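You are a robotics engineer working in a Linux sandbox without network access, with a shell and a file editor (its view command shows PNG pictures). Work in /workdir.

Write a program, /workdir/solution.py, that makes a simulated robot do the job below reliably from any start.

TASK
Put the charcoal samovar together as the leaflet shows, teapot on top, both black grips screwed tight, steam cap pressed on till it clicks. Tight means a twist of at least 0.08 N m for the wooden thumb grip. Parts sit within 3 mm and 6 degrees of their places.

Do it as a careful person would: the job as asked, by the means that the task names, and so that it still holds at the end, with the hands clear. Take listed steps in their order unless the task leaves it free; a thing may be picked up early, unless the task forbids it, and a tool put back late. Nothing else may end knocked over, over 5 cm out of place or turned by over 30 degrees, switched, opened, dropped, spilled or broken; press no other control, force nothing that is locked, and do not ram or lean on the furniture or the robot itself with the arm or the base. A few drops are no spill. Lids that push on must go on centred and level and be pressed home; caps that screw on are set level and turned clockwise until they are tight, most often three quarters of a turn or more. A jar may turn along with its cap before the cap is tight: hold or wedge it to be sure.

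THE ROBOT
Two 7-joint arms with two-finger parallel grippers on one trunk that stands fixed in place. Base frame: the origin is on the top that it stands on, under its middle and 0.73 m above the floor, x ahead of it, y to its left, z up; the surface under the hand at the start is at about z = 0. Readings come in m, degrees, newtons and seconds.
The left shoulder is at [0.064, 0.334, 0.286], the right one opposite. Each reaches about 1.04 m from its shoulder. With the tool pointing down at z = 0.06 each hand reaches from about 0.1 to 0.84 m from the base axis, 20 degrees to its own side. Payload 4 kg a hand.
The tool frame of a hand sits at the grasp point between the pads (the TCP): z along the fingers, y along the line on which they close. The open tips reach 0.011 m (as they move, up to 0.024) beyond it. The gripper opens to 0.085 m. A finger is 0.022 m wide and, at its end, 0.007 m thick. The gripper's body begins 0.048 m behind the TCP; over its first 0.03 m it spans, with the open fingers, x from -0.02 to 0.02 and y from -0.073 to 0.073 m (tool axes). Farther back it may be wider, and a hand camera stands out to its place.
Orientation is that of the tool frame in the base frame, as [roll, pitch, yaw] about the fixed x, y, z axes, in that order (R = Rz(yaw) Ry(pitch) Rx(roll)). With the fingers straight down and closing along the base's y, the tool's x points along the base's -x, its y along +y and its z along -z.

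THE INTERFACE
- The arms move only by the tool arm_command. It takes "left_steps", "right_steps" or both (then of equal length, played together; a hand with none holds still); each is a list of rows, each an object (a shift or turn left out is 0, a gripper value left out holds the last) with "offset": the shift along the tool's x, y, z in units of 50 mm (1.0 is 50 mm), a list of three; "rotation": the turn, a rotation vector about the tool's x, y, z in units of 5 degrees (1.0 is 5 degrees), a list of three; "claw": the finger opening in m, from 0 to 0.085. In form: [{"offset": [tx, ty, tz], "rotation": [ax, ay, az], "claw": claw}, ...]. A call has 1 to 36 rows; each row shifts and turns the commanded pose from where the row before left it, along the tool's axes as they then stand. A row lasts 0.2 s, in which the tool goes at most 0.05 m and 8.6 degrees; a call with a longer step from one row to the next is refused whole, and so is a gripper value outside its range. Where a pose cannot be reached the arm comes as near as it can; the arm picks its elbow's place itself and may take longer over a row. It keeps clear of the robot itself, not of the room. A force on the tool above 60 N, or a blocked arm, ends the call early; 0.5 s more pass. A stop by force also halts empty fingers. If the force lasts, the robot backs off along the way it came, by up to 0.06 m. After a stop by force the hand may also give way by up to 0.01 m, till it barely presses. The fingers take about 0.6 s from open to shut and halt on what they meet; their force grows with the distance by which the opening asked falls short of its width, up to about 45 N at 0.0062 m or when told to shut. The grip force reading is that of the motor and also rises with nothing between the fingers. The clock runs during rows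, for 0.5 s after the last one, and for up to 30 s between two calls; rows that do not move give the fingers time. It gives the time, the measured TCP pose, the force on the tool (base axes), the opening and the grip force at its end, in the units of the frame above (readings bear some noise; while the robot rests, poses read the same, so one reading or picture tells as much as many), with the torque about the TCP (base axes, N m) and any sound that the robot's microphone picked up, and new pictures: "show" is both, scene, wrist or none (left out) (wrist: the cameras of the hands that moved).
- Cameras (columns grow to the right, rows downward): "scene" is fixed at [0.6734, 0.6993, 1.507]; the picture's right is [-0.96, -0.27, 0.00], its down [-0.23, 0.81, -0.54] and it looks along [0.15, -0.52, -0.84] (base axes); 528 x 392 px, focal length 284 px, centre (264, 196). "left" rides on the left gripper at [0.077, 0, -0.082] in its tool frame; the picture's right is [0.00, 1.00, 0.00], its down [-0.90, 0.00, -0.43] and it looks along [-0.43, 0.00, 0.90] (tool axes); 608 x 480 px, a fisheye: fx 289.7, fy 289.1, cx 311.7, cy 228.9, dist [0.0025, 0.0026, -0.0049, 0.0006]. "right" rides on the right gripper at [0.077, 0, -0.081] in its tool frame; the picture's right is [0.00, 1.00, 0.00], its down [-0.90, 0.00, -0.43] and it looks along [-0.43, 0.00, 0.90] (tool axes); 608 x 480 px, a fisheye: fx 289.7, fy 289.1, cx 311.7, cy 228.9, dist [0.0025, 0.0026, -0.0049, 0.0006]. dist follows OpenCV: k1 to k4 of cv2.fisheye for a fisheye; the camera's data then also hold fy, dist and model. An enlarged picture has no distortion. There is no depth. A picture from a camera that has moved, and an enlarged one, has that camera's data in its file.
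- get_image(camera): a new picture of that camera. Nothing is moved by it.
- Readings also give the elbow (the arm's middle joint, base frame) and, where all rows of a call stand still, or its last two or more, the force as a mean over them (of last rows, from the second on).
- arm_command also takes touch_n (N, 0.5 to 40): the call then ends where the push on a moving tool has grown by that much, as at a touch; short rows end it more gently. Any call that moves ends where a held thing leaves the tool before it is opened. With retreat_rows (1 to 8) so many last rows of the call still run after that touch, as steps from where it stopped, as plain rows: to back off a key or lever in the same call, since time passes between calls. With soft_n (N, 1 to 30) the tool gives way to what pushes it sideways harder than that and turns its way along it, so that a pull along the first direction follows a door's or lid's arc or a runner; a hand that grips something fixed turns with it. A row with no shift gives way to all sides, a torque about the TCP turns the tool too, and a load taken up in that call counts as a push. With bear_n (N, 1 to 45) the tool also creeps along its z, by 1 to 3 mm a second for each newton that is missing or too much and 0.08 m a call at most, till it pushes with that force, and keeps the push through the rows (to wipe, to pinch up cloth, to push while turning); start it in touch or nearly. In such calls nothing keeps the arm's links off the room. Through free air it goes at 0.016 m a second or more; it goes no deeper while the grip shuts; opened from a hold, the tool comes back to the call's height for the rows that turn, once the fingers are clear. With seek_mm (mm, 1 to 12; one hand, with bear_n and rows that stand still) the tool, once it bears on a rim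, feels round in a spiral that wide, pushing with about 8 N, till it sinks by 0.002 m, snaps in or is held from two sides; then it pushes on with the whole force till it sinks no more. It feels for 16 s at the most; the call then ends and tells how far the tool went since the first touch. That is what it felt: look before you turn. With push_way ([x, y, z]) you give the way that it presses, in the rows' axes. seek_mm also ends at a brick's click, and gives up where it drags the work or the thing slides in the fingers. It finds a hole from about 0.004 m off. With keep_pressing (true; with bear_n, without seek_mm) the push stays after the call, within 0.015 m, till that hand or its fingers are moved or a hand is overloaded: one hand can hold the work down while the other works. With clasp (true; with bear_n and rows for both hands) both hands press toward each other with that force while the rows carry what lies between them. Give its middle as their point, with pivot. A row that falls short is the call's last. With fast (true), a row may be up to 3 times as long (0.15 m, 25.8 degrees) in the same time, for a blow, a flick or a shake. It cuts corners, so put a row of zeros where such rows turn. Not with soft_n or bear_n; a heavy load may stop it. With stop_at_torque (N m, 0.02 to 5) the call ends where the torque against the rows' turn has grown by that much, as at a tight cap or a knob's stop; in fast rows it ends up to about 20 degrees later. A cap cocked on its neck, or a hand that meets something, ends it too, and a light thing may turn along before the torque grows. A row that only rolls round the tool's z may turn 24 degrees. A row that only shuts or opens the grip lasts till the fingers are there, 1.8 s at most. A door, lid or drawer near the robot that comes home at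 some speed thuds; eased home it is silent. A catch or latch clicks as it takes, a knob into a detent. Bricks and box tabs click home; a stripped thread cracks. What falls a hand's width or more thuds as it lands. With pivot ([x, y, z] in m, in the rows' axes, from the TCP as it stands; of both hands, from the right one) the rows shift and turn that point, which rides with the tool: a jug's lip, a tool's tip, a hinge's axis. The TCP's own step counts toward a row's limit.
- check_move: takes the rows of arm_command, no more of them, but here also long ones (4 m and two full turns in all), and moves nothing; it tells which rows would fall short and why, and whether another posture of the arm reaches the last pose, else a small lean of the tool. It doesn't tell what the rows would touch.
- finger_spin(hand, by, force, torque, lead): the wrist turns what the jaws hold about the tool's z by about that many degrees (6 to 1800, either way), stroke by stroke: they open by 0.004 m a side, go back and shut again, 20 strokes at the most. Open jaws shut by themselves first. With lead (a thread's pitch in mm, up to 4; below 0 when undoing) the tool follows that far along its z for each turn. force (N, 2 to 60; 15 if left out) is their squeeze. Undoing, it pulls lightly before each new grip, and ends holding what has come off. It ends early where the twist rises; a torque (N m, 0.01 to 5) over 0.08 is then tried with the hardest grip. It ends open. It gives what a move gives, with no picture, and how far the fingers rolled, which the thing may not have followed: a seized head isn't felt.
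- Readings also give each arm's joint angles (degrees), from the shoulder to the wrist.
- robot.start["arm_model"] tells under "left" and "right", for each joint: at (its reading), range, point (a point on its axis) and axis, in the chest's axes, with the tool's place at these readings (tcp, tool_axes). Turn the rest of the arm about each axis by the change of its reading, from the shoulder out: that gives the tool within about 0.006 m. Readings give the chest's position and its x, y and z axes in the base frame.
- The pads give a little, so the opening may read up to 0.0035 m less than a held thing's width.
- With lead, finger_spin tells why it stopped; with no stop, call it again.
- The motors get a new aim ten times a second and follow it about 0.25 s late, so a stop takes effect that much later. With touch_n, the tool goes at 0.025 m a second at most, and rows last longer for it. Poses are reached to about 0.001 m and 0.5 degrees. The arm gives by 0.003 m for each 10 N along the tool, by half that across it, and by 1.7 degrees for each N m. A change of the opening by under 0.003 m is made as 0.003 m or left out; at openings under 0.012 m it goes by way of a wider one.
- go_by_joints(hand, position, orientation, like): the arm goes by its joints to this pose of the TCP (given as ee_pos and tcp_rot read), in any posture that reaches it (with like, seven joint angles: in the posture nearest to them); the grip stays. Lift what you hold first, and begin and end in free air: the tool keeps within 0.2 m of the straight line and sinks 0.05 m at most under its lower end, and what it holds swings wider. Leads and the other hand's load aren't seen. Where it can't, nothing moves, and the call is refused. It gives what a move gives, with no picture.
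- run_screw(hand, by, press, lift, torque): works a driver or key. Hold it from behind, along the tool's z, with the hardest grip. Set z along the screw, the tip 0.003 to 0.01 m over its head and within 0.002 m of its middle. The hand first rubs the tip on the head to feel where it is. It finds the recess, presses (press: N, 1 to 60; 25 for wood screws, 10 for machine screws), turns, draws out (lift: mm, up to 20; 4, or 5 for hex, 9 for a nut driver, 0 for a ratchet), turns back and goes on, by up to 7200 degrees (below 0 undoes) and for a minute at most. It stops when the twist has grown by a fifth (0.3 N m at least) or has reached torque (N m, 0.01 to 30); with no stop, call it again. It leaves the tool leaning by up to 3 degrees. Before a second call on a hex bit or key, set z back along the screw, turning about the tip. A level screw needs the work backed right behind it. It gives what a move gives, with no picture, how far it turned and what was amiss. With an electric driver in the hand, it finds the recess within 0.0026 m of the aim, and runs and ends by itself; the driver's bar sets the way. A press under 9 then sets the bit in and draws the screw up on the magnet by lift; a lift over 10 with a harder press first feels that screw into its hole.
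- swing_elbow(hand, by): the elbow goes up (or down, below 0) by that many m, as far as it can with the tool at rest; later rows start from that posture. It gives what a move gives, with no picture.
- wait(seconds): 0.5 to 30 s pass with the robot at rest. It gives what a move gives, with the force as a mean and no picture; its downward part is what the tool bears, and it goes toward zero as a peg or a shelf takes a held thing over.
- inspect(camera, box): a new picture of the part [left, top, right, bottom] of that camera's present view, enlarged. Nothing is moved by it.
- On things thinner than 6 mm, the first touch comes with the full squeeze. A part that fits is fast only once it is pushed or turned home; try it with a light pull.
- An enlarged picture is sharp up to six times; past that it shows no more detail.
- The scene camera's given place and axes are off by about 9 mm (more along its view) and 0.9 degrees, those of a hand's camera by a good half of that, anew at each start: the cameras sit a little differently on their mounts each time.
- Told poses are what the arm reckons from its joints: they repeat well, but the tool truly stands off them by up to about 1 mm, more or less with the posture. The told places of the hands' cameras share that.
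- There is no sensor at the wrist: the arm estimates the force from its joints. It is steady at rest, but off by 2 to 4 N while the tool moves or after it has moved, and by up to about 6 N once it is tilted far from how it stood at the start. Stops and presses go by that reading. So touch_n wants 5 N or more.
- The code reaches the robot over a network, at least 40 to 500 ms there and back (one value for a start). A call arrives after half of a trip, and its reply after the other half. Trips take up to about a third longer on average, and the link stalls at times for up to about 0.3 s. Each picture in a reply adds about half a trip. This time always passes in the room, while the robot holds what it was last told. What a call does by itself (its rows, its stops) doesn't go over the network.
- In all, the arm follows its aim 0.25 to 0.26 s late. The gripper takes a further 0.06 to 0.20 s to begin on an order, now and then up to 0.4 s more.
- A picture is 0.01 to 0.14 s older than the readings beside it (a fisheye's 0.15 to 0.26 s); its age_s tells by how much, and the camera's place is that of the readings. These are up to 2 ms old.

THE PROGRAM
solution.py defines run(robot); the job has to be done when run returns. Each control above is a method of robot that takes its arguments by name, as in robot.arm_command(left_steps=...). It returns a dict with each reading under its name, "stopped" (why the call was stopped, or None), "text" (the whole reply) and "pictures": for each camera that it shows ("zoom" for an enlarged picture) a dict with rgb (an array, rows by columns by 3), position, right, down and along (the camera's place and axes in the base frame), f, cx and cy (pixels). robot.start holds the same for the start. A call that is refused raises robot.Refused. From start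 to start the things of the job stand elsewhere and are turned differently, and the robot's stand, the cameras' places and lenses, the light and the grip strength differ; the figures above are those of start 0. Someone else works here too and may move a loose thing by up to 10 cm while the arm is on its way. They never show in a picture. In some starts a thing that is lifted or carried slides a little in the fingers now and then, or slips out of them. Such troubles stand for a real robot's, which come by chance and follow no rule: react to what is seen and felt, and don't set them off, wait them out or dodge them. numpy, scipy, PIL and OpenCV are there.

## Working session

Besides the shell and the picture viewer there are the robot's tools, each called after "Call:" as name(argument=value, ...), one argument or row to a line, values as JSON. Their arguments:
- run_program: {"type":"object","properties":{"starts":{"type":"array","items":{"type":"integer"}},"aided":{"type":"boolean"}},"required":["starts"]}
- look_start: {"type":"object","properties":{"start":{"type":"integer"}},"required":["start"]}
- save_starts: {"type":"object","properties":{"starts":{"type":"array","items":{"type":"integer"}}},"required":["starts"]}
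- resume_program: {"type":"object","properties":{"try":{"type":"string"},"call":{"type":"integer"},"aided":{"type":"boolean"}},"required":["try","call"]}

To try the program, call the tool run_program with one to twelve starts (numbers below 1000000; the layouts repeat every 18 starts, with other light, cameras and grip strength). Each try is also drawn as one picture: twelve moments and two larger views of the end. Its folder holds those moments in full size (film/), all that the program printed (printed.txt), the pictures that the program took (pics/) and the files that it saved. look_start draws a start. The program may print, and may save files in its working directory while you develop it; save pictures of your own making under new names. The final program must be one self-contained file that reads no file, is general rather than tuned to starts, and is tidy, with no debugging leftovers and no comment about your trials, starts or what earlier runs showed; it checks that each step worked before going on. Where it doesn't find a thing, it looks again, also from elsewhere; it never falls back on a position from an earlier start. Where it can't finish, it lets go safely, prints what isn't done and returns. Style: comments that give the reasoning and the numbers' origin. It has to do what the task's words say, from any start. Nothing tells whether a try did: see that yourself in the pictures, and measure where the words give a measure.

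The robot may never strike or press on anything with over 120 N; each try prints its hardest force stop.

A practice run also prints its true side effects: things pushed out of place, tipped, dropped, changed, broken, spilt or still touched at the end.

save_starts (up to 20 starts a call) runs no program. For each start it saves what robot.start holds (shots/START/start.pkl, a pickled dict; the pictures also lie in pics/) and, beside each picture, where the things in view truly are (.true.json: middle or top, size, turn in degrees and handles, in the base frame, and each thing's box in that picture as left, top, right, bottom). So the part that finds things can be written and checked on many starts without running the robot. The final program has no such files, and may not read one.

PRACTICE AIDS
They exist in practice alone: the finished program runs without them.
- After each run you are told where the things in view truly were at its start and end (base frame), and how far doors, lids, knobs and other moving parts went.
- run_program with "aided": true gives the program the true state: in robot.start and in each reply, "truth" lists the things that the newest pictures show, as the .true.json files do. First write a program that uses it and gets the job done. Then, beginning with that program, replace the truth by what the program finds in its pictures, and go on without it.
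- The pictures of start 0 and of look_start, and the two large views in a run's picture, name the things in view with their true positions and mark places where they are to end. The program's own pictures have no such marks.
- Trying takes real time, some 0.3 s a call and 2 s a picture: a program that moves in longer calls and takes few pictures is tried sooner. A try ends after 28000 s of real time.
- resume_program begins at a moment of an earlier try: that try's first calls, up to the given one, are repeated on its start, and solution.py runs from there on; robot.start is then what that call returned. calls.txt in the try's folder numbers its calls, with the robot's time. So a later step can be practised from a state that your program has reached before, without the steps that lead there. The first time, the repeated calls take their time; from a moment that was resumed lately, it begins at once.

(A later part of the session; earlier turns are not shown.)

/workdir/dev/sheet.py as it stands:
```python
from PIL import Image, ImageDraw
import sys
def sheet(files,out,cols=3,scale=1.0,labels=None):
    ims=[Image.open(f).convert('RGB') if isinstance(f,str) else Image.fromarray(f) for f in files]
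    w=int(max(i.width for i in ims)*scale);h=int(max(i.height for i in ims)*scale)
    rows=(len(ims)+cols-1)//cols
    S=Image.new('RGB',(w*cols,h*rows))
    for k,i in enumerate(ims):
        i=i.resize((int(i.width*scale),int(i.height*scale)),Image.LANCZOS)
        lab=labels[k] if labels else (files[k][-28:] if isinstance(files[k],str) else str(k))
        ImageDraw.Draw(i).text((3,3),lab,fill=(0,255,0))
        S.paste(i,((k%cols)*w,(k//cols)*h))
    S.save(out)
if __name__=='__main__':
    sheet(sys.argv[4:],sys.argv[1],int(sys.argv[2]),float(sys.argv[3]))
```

```bash
cd /workdir && cat dev/src/40_fit.py dev/src/45_search.py
```

```text
# ---------------------------------------------------------------- pictures, and fitting shapes to them

class View:
    """An enlarged (pinhole) picture. told is the camera's told pose, fix the error of its mount."""

    def __init__(self, picture, fix=np.eye(4)):
        axes = np.column_stack([picture["right"], picture["down"], picture["along"]])
        self.told = frame(Rotation.from_matrix(axes).as_matrix(), picture["position"])
        self.camera = self.told @ fix
        self.rgb, self.f = picture["rgb"], picture["f"]
        self.centre = np.array([picture["cx"], picture["cy"]]) - 0.5
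        self.free = np.zeros(self.rgb.shape[:2], np.uint8)
        self.free[4:-4, 4:-4] = 1
        # The root lifts the faint edges of black parts to a par with those of bright ones.
        tone = cv2.GaussianBlur(np.sqrt(self.rgb.astype(np.float32) + 8) * 16, (0, 0), 1.0)
        self.slopes = [cv2.Sobel(tone, cv2.CV_32F, *order, scale=1 / 8) for order in ((1, 0), (0, 1))]
        self.grain = max(0.35, float(np.quantile(np.linalg.norm(self.slopes[0][::3, ::3], axis=2), 0.3)))

    def pixels(self, points):
        """Columns and rows of points that are given in the camera's axes."""
        return self.centre + self.f * points[..., :2] / np.maximum(points[..., 2:], 1e-3)

    def project(self, points):
        return self.pixels(carry(inverse(self.camera), points))

    def on_level(self, pixels, height):
        """Where the rays through pixels meet the level plane at that height."""
        flat = (np.asarray(pixels) - self.centre) / self.f
        ray = np.concatenate([flat, np.ones_like(flat[..., :1])], -1) @ self.camera[:3, :3].T
        return self.camera[:3, 3] + ray * (height - self.camera[2, 3]) / np.minimum(ray[..., 2:], -1e-6)

    def sees(self, pixels):
        return sample(self.free, pixels, cv2.INTER_NEAREST) > 0

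    def outline(self, shape, pose, spacing=5):
        """A shape's edges (pose in the camera's axes) that the picture can show: points, pixels, outward normals."""
        step = spacing * max(pose[2, 3], 0.05) / self.f
        point, tangent, normal, outer = shape.edges(inverse(pose)[:3, 3], step)
        pixel, ahead, beside = (self.pixels(carry(pose, point + 1e-4 * d)) for d in (0, tangent, normal))
        across = unit(ahead - pixel) @ [[0, -1], [1, 0]]
        across *= np.where(((beside - pixel) * across).sum(1) < 0, -1, 1)[:, None]
        # Edges that run toward the camera are drawn short; they count by their length in the picture.
        length = np.minimum(np.linalg.norm(ahead - pixel, axis=1) * step / 1e-4 / spacing, 1.5)
        keep = self.sees(pixel)
        return point[keep], pixel[keep], across[keep], length[keep], outer[keep]

    def crossings(self, pixel, across, reach):
        """How surely a sharp edge crosses each normal (0 to 1), and at which offset, in steps of one pixel."""
        steps = np.arange(-reach - 3, reach + 4, dtype=float)
        along = across @ [[0, 1], [-1, 0]]
        line = pixel[:, None] + steps[:, None] * across[:, None]
        sx, sy = (sum(sample(s, line + k * along[:, None]) for k in (-1.5, 0, 1.5)) / 3 for s in self.slopes)
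        rise = np.linalg.norm(sx * across[:, None, :1] + sy * across[:, None, 1:], axis=2)
        skew = np.linalg.norm(sx * along[:, None, :1] + sy * along[:, None, 1:], axis=2)[:, 3:-3]
        mid, left, right = rise[:, 3:-3], rise[:, 2:-4], rise[:, 4:-2]
        # Shadows and reflections are soft: only what stands out from the slope 3 px to the side counts.
        sharp = np.maximum(mid - np.minimum(rise[:, :-6], rise[:, 6:]) / 2 - (rise[:, :-6] + rise[:, 6:]) / 4, 0)
        sure = sharp ** 2 / (sharp ** 2 + (2.5 * self.grain) ** 2) / (1 + (skew / (0.35 * mid + 1e-6)) ** 4)
        peak = (mid >= left) & (mid > right) & self.sees(line[:, 3:-3])
        offset = steps[3:-3] + np.clip((right - left) / (2 * (2 * mid - left - right) + 1e-6), -0.5, 0.5)
        return sure * peak, offset


def sample(image, pixels, how=cv2.INTER_LINEAR):
    where = np.clip(pixels, -99, 9999).astype(np.float32)
    if where.size == 0:
        return np.zeros(where.shape[:-1] + image.shape[2:], image.dtype)
    grid = where.reshape(-1, where.shape[-2], 2)
    return cv2.remap(image, grid, None, how).reshape(where.shape[:-1] + image.shape[2:])


def solve(shape, views, place, spread, widths, x=None, spacing=5):
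    """Finds the numbers x for which the shape, at place(x, view) in each camera's axes, lies on the pictures' edges.

    spread is how far each number is expected to be from zero. Each round pairs the model's edges with those in the
    picture within about one of widths (px). Also returns the share and the length (px) of the edges that were met.
    """
    spread = np.asarray(spread, float)
    x = np.zeros(len(spread)) if x is None else np.array(x, float)
    loose = np.flatnonzero(spread)
    for width in widths:
        normal, pull = np.diag(spread[loose] ** -2.0), -x[loose] / spread[loose] ** 2
        met = total = 0.0
        for view in views:
            pose = place(x, view)
            point, pixel, across, length, _ = view.outline(shape, pose, spacing)
            if not len(point):
                continue
            sure, offset = view.crossings(pixel, across, int(2.5 * width + 1))
            near = sure * np.exp(-0.5 * (offset / width) ** 2)
            met += length @ (sure * np.exp(-0.5 * offset ** 2)).max(1)
            total += length.sum()
            if width < 2:
                near = near * (near == near.max(1, keepdims=True))
            weight = near.sum(1)
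            miss = (near * offset).sum(1) / (weight + 1e-9)
            # Neighbouring points share their errors, so each is taken as good to no better than 1 px.
            weight = length * weight / (weight + 0.3) / max(1.0, width / 2) ** 2
            moved = [view.pixels(carry(place(x + 1e-5 * np.eye(len(x))[i], view), point)) for i in loose]
            slope = (((np.array(moved) - pixel) * across).sum(2) / 1e-5).T
            normal += slope.T @ (slope * weight[:, None])
            pull += slope.T @ (weight * miss)
        x[loose] += np.linalg.solve(normal, pull)
    return x, met / max(total, 1.0), met * spacing


COARSE = (8, 8, 6, 6, 4, 4, 3, 2)
FINE = (3, 2, 1.5, 1.2, 1, 1)


def fit(shape, views, pose, spread, widths=COARSE + FINE, spacing=5):
    """Refines a pose; spread is along and about the shape's own axes. Returns pose, share and length of edges met."""
    seen_from = {view: inverse(view.camera) @ pose for view in views}
    x, share, length = solve(shape, views, lambda x, view: seen_from[view] @ nudge(x), spread, widths, None, spacing)
    return pose @ nudge(x), share, length


def hide_hand(view, opening):
    """Marks the part of a picture that the camera's own hand covers."""
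    to_camera = inverse(view.camera) @ view.told @ inverse(MOUNT)
    covered = np.zeros_like(view.free)
    for bar in hand_bars(opening)[:-1]:
        points = carry(to_camera, bar_points(bar, 15))
        points = points[points[:, 2] > 0.015]
        if len(points) > 2:
            cv2.fillConvexPoly(covered, cv2.convexHull(view.pixels(points).round().astype(np.int32)), 1)
    margin = 2 * int(0.004 * view.f) + 3
    view.free[cv2.dilate(covered, np.ones((margin, margin), np.uint8)) > 0] = 0


def edge_maps(view, cell):
    """For each of twelve directions, how clearly a sharp edge with that normal passes each cell of the picture."""
    sx, sy = view.slopes
    xx, xy, yy = (cv2.GaussianBlur((a * b).sum(2), (0, 0), 1.0) for a, b in ((sx, sx), (sx, sy), (sy, sy)))
    size = np.sqrt((sx * sx + sy * sy).sum(2))
    sharp = np.maximum(size - cv2.GaussianBlur(size, (0, 0), 3.0), 0)
    sure = sharp ** 2 / (sharp ** 2 + (2 * view.grain) ** 2) * view.free
    spin = np.hypot(xx - yy, 2 * xy) + 1e-6
    maps = []
    for k in range(12):
        alike = ((xx - yy) * np.cos(k * np.pi / 6) + 2 * xy * np.sin(k * np.pi / 6)) / spin
        wide = cv2.dilate(sure * np.maximum(alike, 0) ** 4, np.ones((cell, cell), np.uint8))
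        maps.append(cv2.GaussianBlur(wide, (0, 0), 0.6 * cell)[::cell, ::cell])
    maps = np.array(maps, np.float32)
    # Texture answers in all directions; taking off the mean keeps it from passing for an outline.
    return maps - 0.5 * maps.mean(0)


def search(shape, view, poses, reach, blur, keep):
    """Slides each pose up to reach across the picture, in steps of about blur (both m); returns the best ones."""
    to_camera = inverse(view.camera)
    scale = view.f / (to_camera @ poses[0])[2, 3]
    cell = max(2, round(blur * scale))
    n = max(1, round(reach * scale / cell))
    maps = np.pad(edge_maps(view, cell), ((0, 0), (n, n + 1), (n, n + 1)))
    windows = np.lib.stride_tricks.sliding_window_view(maps, (2 * n + 1, 2 * n + 1), (1, 2))
    found = []
    for pose in poses:
        seen = to_camera @ pose
        _, pixel, across, length, outer = view.outline(shape, seen, 2.5 * cell)
        if len(pixel) < 6:
            continue
        column, row = (pixel / cell).round().astype(int).T
        bins = (np.arctan2(across[:, 1], across[:, 0]) / np.pi * 12).round().astype(int) % 12
        weight = length * (1 + outer)
        score = np.tensordot(weight, windows[bins, row, column], 1) / weight.sum() ** 0.75
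        r, c = np.unravel_index(score.argmax(), score.shape)
        slide = np.array([c - n, r - n, 0]) * cell * seen[2, 3] / view.f
        # Sliding changes the side from which the thing is seen, so it is turned along with the line of sight.
        spin = swing(seen[:3, 3], seen[:3, 3] + slide)[:3, :3]
        found.append((score.max(), view.camera @ frame(spin @ seen[:3, :3], seen[:3, 3] + slide)))
    return [pose for _, pose in sorted(found, key=lambda f: -f[0])[:keep]]


def directions(count):
    """Unit vectors spread evenly over the sphere, from straight up to straight down."""
    z, t = np.linspace(1, -1, count), np.arange(count) * np.pi * (3 - np.sqrt(5))
    return np.column_stack([np.sqrt(1 - z * z) * np.cos(t), np.sqrt(1 - z * z) * np.sin(t), z])
```

```bash
cd /workdir && cat dev/xlib.py dev/e1.py dev/dv.py dev/models0.py dev/dim.py
```

```text
import numpy as np, pickle, cv2, json, time
from scipy.spatial.transform import Rotation as Rot
np.set_printoptions(precision=4, suppress=True, linewidth=200)
DOWN=np.diag([-1.,1.,-1.])
def Rz(d): return Rot.from_euler('z',d,degrees=True).as_matrix()
def Rx(d): return Rot.from_euler('x',d,degrees=True).as_matrix()
def Ry(d): return Rot.from_euler('y',d,degrees=True).as_matrix()
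def unit(v): v=np.array(v,float); return v/np.linalg.norm(v)
CAMP=np.array([0.077,0,-0.082]); CAMR=np.array([[0,1,0],[-0.9038,0,-0.428],[-0.428,0,0.9038]]).T
def look_pose(eye,target,down_hint):
    a=unit(np.array(target)-eye); d=unit(np.array(down_hint)-a*np.dot(a,down_hint)); r=np.cross(d,a)
    R=np.c_[r,d,a]@CAMR.T
    return np.array(eye)-R@CAMP,R
class X:
    def __init__(s,robot):
        s.r=robot; s.last=robot.start; s.n=0
    def pose(s,h):
        return np.array(s.last[h+'_ee_pos']),Rot.from_euler('xyz',s.last[h+'_tcp_rot'],degrees=True).as_matrix()
    def rows(s,h,p,R,step=0.04,astep=7.5,claw=None,frm=None):
        p0,R0=frm or s.pose(h)
        rv=Rot.from_matrix(R0.T@R).as_rotvec(); d=np.array(p)-p0
        n=int(max(1,np.ceil(np.linalg.norm(d)/step),np.ceil(np.degrees(np.linalg.norm(rv))/astep)))
        out=[];Rc=R0
        for i in range(n):
            row={'offset':(Rc.T@d/n/0.05).tolist(),'rotation':(np.degrees(rv)/n/5).tolist()}
            if claw is not None: row['claw']=claw
            out.append(row); Rc=Rc@Rot.from_rotvec(rv/n).as_matrix()
        return out
    def cmd(s,h,rows,**kw):
        for i in range(0,len(rows),36):
            s.last=s.r.arm_command(**{h+'_steps':rows[i:i+36]},**kw)
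            if s.last['stopped']: print('STOP',s.last['stopped']); break
        return s.last
    def move(s,h,p,R=None,step=0.04,astep=7.5,claw=None,**kw):
        if R is None: R=s.pose(h)[1]
        r=s.cmd(h,s.rows(h,p,R,step,astep,claw),**kw)
        p1,R1=s.pose(h)
        print(h,'t',r['time'],'to',np.array(p),'err mm',np.round((p1-p)*1e3,1),'deg',np.round(np.degrees(Rot.from_matrix(R1@R.T).as_rotvec()),1),'F',r[h+'_ft_force'],'op',r[h+'_opening'],'J',r[h+'_joint angles'])
        return r
    def claw(s,h,c,**kw):
        r=s.cmd(h,[{'claw':c}],**kw); print(h,'claw',c,r[h+'_opening'],r[h+'_gripper_force'],r[h+'_ft_force']); return r
    def save(s,name,r):
        pickle.dump(r,open(name+'.pkl','wb'))
    def zoom(s,h,box,name):
        r=s.r.inspect(camera=h,box=[int(b) for b in box]); s.save(name,r)
        cv2.imwrite(name+'.png',r['pictures']['zoom']['rgb'][...,::-1]); return r
    def shot(s,h,name):
        r=s.r.get_image(camera=h); s.save(name,r)
        cv2.imwrite(name+'.png',r['pictures'][h]['rgb'][...,::-1]); return r
    def truth(s,name,r=None):
        T=(r or s.r.start)['truth']
        return [t for t in T if t['name']==name]
def project(pic,P):
    P=np.atleast_2d(P)-pic['position']; x=P@pic['right']; y=P@pic['down']; z=P@pic['along']
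    if pic.get('model')=='fisheye':
        r=np.hypot(x,y)+1e-12; t=np.arctan2(r,z); k=pic['dist']; td=t*(1+k[0]*t**2+k[1]*t**4+k[2]*t**6+k[3]*t**8)
        return np.c_[pic['cx']+pic['f']*td*x/r, pic['cy']+pic['fy']*td*y/r]
    return np.c_[pic['cx']+pic['f']*x/z, pic['cy']+pic['f']*y/z]
def zoom_at(x,h,pic,P,rad,name):
    u=project(pic,P)[0]; d=np.linalg.norm(np.array(P)-pic['position']); w=pic['f']*rad/d
    return x.zoom(h,[max(0,u[0]-w),max(0,u[1]-w),min(608,u[0]+w),min(480,u[1]+w)],name)
def hat(a): return np.array([[0,-a[2],a[1]],[a[2],0,-a[0]],[-a[1],a[0],0]])
class Kin:
    def __init__(s,start,h):
        m=start['arm_model'][h]; C=np.array(start['chest axes']).T; c=np.array(start['chest position'])
        s.at=np.radians(m['at']); s.lo,s.hi=np.radians(m['range']).T
        s.pt=np.array(m['point'])@C.T+c; ax=np.array(m['axis'])@C.T; s.ax=ax/np.linalg.norm(ax,axis=1)[:,None]
        s.tcp=C@m['tcp']+c; s.R=Rot.from_matrix(C@np.array(m['tool_axes']).T).as_matrix()
        s.K=np.array([hat(a) for a in s.ax]); s.K2=s.K@s.K
    def fk(s,q):
        q=np.atleast_2d(q); n=len(q); R=np.tile(np.eye(3),(n,1,1)); t=np.zeros((n,3)); P=[];A=[]
        for i in range(7):
            P.append(R@s.pt[i]+t); A.append(R@s.ax[i]); d=(q[:,i]-s.at[i])[:,None,None]
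            R=R@(np.eye(3)+np.sin(d)*s.K[i]+(1-np.cos(d))*s.K2[i]); t=P[-1]-R@s.pt[i]
        return R@s.tcp+t,R@s.R,np.stack(P,1),np.stack(A,1)
    def ik(s,p,Rt,q,it=60,margin=8):
        q=np.array(q,float); lo=s.lo+np.radians(margin); hi=s.hi-np.radians(margin)
        for k in range(it):
            x,R,P,A=s.fk(q)
            e=np.c_[p-x,0.3*Rot.from_matrix(Rt@R.transpose(0,2,1)).as_rotvec()]
            J=np.concatenate([np.cross(A,x[:,None]-P),0.3*A],2).transpose(0,2,1)
            for _ in range(2):
                dq=(J.transpose(0,2,1)@np.linalg.solve(J@J.transpose(0,2,1)+1e-4*np.eye(6),e[...,None]))[...,0]
                st=((q<=lo)&(dq<0))|((q>=hi)&(dq>0)); J=J*~st[:,None,:]
            dq*=np.minimum(1,0.4/(np.abs(dq).max(1,keepdims=True)+1e-9))
            q=np.clip(q+dq,lo,hi)
        return q,np.linalg.norm(e,axis=1),P
    def best(s,p,R,q0):
        rng=np.random.default_rng(0); Q=rng.uniform(s.lo,s.hi,(80,7)); Q[0]=q0; Q[1:20]=q0+rng.normal(0,.5,(19,7))
        q,e,P=s.ik(p,R,Q)
        m=np.minimum(q-s.lo,s.hi-q).min(1)
        c=np.abs(q-q0).sum(1)*0.15-P[:,3,2]*6-np.minimum(m,0.5)*2+1e3*np.maximum(e-1e-3,0)
        i=np.argmin(c); return q[i],e[i]
def go(x,h,p,R):
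    K=Kin(x.r.start,h); q,e=K.best(np.array(p),R,np.radians(x.last[h+'_joint angles']))
    if e>2e-3: print('unreachable',h,p,e); return None
    try:
        x.last=r=x.r.go_by_joints(hand=h,position=list(map(float,p)),orientation=Rot.from_matrix(R).as_euler('xyz',degrees=True).tolist(),like=np.degrees(q).tolist())
    except x.r.Refused as ex:
        print('refused',ex); return None
    p1,R1=x.pose(h)
    print('go',h,r['time'],np.array(p),'err',np.round((p1-p)*1e3,1),'want',np.round(np.degrees(q)),'got',r[h+'_joint angles'],r['stopped'])
    return r
def tool_R(az,tilt):
    # az: heading (deg) in which the camera looks; tilt>0 swings the fingers toward that heading
    return Rz(az)@Ry(-tilt)@DOWN
def view_pose(P,az,elev,dist,tilt):
    R=tool_R(az,tilt); e=np.radians(elev); a=np.radians(az)
    eye=np.array(P)-dist*np.array([np.cos(a)*np.cos(e),np.sin(a)*np.cos(e),-np.sin(e)])
    return eye-R@CAMP,R
import io,contextlib
def quiet(f):
    def g(*a,**k):
        b=io.StringIO()
        with contextlib.redirect_stdout(b): r=f(*a,**k)
        for l in b.getvalue().splitlines():
            if any(w in l for w in('STOP','refused','unreach')): print(l)
        return r
    return g
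go=quiet(go); X.move=quiet(X.move)
def snap(x,h,P,rad,name):
    pic=dict(x.r.start['pictures'][h]); p,R=x.pose(h)
    pic['position']=p+R@CAMP; pic['right'],pic['down'],pic['along']=(R@CAMR).T
    r=zoom_at(x,h,pic,P,rad,name); r['state']={k:v for k,v in x.last.items() if k!='pictures'}; x.save(name,r)
def settle(x,h):
    a=x.pose(h)[0]; x.cmd(h,[{}]*2); b=x.pose(h)[0]; x.last=x.r.wait(seconds=1); print('settle',np.round((b-a)*1e3,1),np.round((x.pose(h)[0]-b)*1e3,1),end='; ')
def views(x,h,name,P,rad,L):
    for j,(az,elev,dist,tilt) in enumerate(L):
        p,R=view_pose(P,az,elev,dist,tilt)
        up=p+[0,0,max(0,0.29-p[2])]
        if go(x,h,up,R) is None: continue
        x.move(h,p,R); x.cmd(h,[{}]*2)
        snap(x,h,P,rad,'%s_%s_%d'%(h[0],name,j))
        x.move(h,up,R)
def run(robot):
    x=X(robot)
    C=lambda n,k=0: np.array(x.truth(n)[k]['centre'])
    B=C('charcoal samovar'); yaw=x.truth('charcoal samovar')[0]['yaw']; a=np.radians(yaw-90); f=np.array([np.cos(a),np.sin(a),0])
    A=B*[1,1,0]-0.03*f; top=A+[0,0,0.18]
    for h,o,sg in (('right','left',1),('left','right',-1)):
        go(x,o,[0.4,0.35*sg,0.36],DOWN)
        p=A+[0,0,0.33]
        go(x,h,p,tool_R(30*sg,0))
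        for j,az in enumerate((30,-45,105)):
            x.move(h,p,tool_R(az*sg,0)); settle(x,h); snap(x,h,top,0.12,'%s_cal_%d'%(h[0],j))
        for j,(d,t) in enumerate((([-0.08,-0.06*sg,0],0),([0.05,0.04*sg,0],0),([-0.04,-0.04*sg,-0.05],25))):
            x.move(h,p+d,tool_R(30*sg,t)); settle(x,h); snap(x,h,top,0.12,'%s_cal_%d'%(h[0],j+3))
        if h=='right':
            views(x,h,'tap',A+0.1*f+[0,0,0.09],0.04,[(yaw+10,40,0.2,10),(yaw,85,0.26,0),(yaw+60,45,0.2,10)])
            views(x,h,'body',A+[0,0,0.11],0.14,[(yaw+70,25,0.34,30),(yaw,35,0.36,20)])
            views(x,h,'cover',C('ring cover'),0.085,[(0,85,0.22,0),(60,40,0.22,10),(170,45,0.22,10)])
            views(x,h,'damper',C('chimney damper'),0.03,[(0,35,0.18,10),(-50,60,0.2,0)])
            views(x,h,'key',C('tap key'),0.04,[(-17+180,35,0.2,10),(30,50,0.2,0)])
        else:
            y=x.truth('brewing teapot')[0]['yaw']
            views(x,h,'pot',C('brewing teapot'),0.085,[(y+90,20,0.26,35),(y-90,45,0.22,10),(y-90,88,0.25,0),(y-150,50,0.22,5)])
            views(x,h,'lid',C('teapot cover'),0.035,[(-160,20,0.2,35),(-120,60,0.2,0)])
            views(x,h,'crown',C('teapot crown'),0.04,[(-120,45,0.2,5),(-60,75,0.2,0)])
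            views(x,h,'inf',C('leaf infuser'),0.035,[(-100,45,0.2,5),(-30,75,0.2,0)])
import pickle,sys,glob,json,time,os
sys.path.insert(0,'/workdir/dev')
from sheet import sheet
for _f in sorted(glob.glob('/workdir/dev/src/*.py')): exec(compile(open(_f).read(),_f,'exec'))
np.set_printoptions(precision=4, suppress=True, linewidth=200)
def loadpic(f): return pickle.load(open(f,'rb'))['pictures']['zoom']
def draw(view,shape,pose,im=None,sp=5,col=None):
    im=view.rgb.copy() if im is None else im
    p,px,ac,l,o=view.outline(shape,inverse(view.camera)@pose,sp)
    if len(p):
        s,off=view.crossings(px,ac,3); g=(s*np.exp(-.5*off**2)).max(1)
        for q,k in zip(px,g): cv2.circle(im,(int(q[0]*8),int(q[1]*8)),8,col or ((0,255,0) if k>.4 else (255,0,255)),-1,cv2.LINE_AA,3)
    return im
def pp(T): return '%s ax %s yaw %.1f'%(np.round(T[:3,3]*1e3,2),np.round(T[:3,2],3),heading(T[:3,0])/DEG)
def tri(obs):
    A=np.zeros((3,3));b=np.zeros(3)
    for v,u in obs:
        d=unit(v.camera[:3,:3]@np.r_[(np.array(u)-v.centre)/v.f,1]); M=np.eye(3)-np.outer(d,d); A+=M; b+=M@v.camera[:3,3]
    return np.linalg.solve(A,b)
def chain(pts,r): return [rod((a[0],0,a[1]),(b[0],0,b[1]),r) for a,b in zip(pts,pts[1:])]
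def ring(R,a,b,at): return lathe([R-a,0,R-a/2,-b,R+a/2,-b,R+a,0,R+a/2,b,R-a/2,b],at,Y)
M={}
M['key']=(lambda p,c,z1,rc,z2,rn,z3,R,a,b,cx,cz,tz: Shape([lathe([0,0,p-c,0,p,c,p,z1,rc,z1,rc,z2,rn,z2,rn,z3,0,z3])]+[ring(R,a,b,q) for q in((-cx,0,cz),(cx,0,cz),(0,0,tz))]),
   dict(p=5.5,c=1.4,z1=21,rc=9,z2=25,rn=4,z3=33,R=7,a=2.4,b=2.1,cx=7.6,cz=37,tz=49.6),30,{'tz':0.3})
M['cap']=(lambda r,z1,rt,h,rb,rc: Shape([lathe([rc,0,r,0,r,z1,rt,h,0,h,0,12,rb,12,rb,1])]),dict(r=8,z1=14,rt=4.9,h=17,rb=4.5,rc=5.5),8.5,{'r':0})
M['grip']=(lambda r0,rn,zn,r,z1,z2,rt,zt,rb: Shape([lathe([rb,0,r0,0,rn,zn,r,z1,r,z2,rt,zt,0,26,0,10,rb,10])]),dict(r0=8,rn=6.3,zn=7,r=11.4,z1=13,z2=22,rt=7.8,zt=25.4,rb=2.6),13,{})
M['damper']=(lambda p,c,z1,r,z2,k,z3,kt,h: Shape([lathe([0,0,p-c,0,p,c,p,z1,r,z1,r,z2,k,z2,k,z3,kt,h,0,h])]),dict(p=15.2,c=1.2,z1=8,r=18.5,z2=11,k=7,z3=23,kt=4.8,h=25),12.5,{'r':0})
M['lid']=(lambda p,c,z1,r,z2,z3,k,z4,kt,h: Shape([lathe([0,0,p-c,0,p,c,p,z1,r,z1,r,z2,k,z3,k,z4,kt,h,0,h])]),dict(p=17.5,c=1.2,z1=6,r=25.5,z2=9,z3=14,k=6.5,z4=26,kt=3.8,h=29),14.5,{'r':0})
M['inf']=(lambda p,c,z1,r,h,ri: Shape([lathe([0,0,p-c,0,p,c,p,z1,r,z1,r,h,ri,h,ri,3,0,3])]),dict(p=20.6,c=2,z1=35,r=25.5,h=37,ri=18),18.5,{'r':0})
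M['crown']=(lambda p,z1,r,z2,h,ri,z3,z4,rb,c: Shape([lathe([rb+c,0,p,0,p,z1,r,z2,r,h,ri,h,ri,z3,rb,z4,rb,c])]),dict(p=23.5,z1=20,r=29,z2=34,h=46,ri=25.5,z3=41,z4=37,rb=19.8,c=1.2),23,{'r':0})
M['cover']=(lambda sk,z1,r,z2,z3,rc,h,ri,sx,sr,sz,vy,vr,vz,si: Shape([lathe([ri,z1,si,z1,si,0,sk,0,sk,z1,r,z1,r,z2,60,z3-1.5,rc,z3,rc,h,ri,h])]+[lathe([0,9,sr,9,sr,sz,0,sz],(s*sx,0,0)) for s in(-1,1)]+[lathe([0,9,vr,9,vr,vz-1,vr-1,vz,0,vz],(0,-vy,0))]),
   dict(sk=67.3,z1=4,r=74,z2=7,z3=12,rc=24.5,h=26,ri=19.7,sx=54,sr=2.3,sz=18.5,vy=54,vr=4.6,vz=19.5,si=64),13,{'r':0})
M['pot']=(lambda rn,ri,h,zn,r1,r2,r3,rb,zb,r4,r5,rf: Shape([lathe([0,0,rf,0,rf,4,r5,12,r4,22,rb-.8,zb-1,rb,zb,rb-.8,zb+1,r3,43,r2,52,r1,57,rn,zn,rn,h,ri,h,ri,58,38,40,38,25,0,5])],chain([(-34,52),(-52,55),(-63,52),(-68,42),(-67,32),(-61,26),(-52,24),(-41,24)],4.5)+chain([(41,27),(55,33),(62,52),(70,61)],5.3)),
   dict(rn=25.5,ri=21.3,h=66,zn=60,r1=30,r2=35,r3=40,rb=43,zb=32,r4=40,r5=33,rf=24),33,{'rn':0,'rf':0,'r5':0})
exec(open('/workdir/dev/dv.py').read())
from scipy.spatial import cKDTree
def dimfit(fn,dims,sig,views,place,spread,widths,x=None,sp=4):
    keys=[k for k in dims if sig.get(k,1)>0]; d=dict(dims); d0=dict(dims)
    spread=np.array(spread,float); x=np.zeros(len(spread)) if x is None else np.array(x); loose=np.flatnonzero(spread)
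    S=np.r_[spread[loose],[sig.get(k,1) for k in keys]]
    for w in widths:
        sh=fn(**d); shs=[fn(**{**d,k:d[k]+0.002}) for k in keys]
        N=np.diag(S**-2.); g=-np.r_[x[loose],[d[k]-d0[k] for k in keys]]/S**2; rep=[]
        for v in views:
            T=place(x,v); p,px,ac,l,o=v.outline(sh,T,sp)
            if not len(p): continue
            s,off=v.crossings(px,ac,int(2.5*w+1)); near=s*np.exp(-.5*(off/w)**2)
            if w<2: near=near*(near==near.max(1,keepdims=True))
            W=near.sum(1); m=(near*off).sum(1)/(W+1e-9); W=l*W/(W+.3)/max(1,w/2)**2
            J=[((v.pixels(carry(place(x+1e-5*np.eye(len(x))[i],v),p))-px)*ac).sum(1)/1e-5 for i in loose]
            for s2 in shs:
                p2,px2,*_=v.outline(s2,T,sp); dd,i=cKDTree(p2).query(p); J.append(((px2[i]-px)*ac).sum(1)/0.002*(dd<2e-5))
            J=np.array(J).T; N+=J.T@(J*W[:,None]); g+=J.T@(W*m); rep.append('%.2f/%.2f'%(W.sum()/l.sum(),np.sqrt(W@m**2/W.sum())))
        dx=np.linalg.solve(N,g); x[loose]+=dx[:len(loose)]
        for k,e in zip(keys,dx[len(loose):]): d[k]+=e
    sd=np.sqrt(np.diag(np.linalg.inv(N)))[len(loose):]
    print(' '.join(rep)); print(', '.join('%s=%.2f(%.2f)'%(k,d[k],s) for k,s in zip(keys,sd)))
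    return x,d
def mask_fingers(v):
    pass
```

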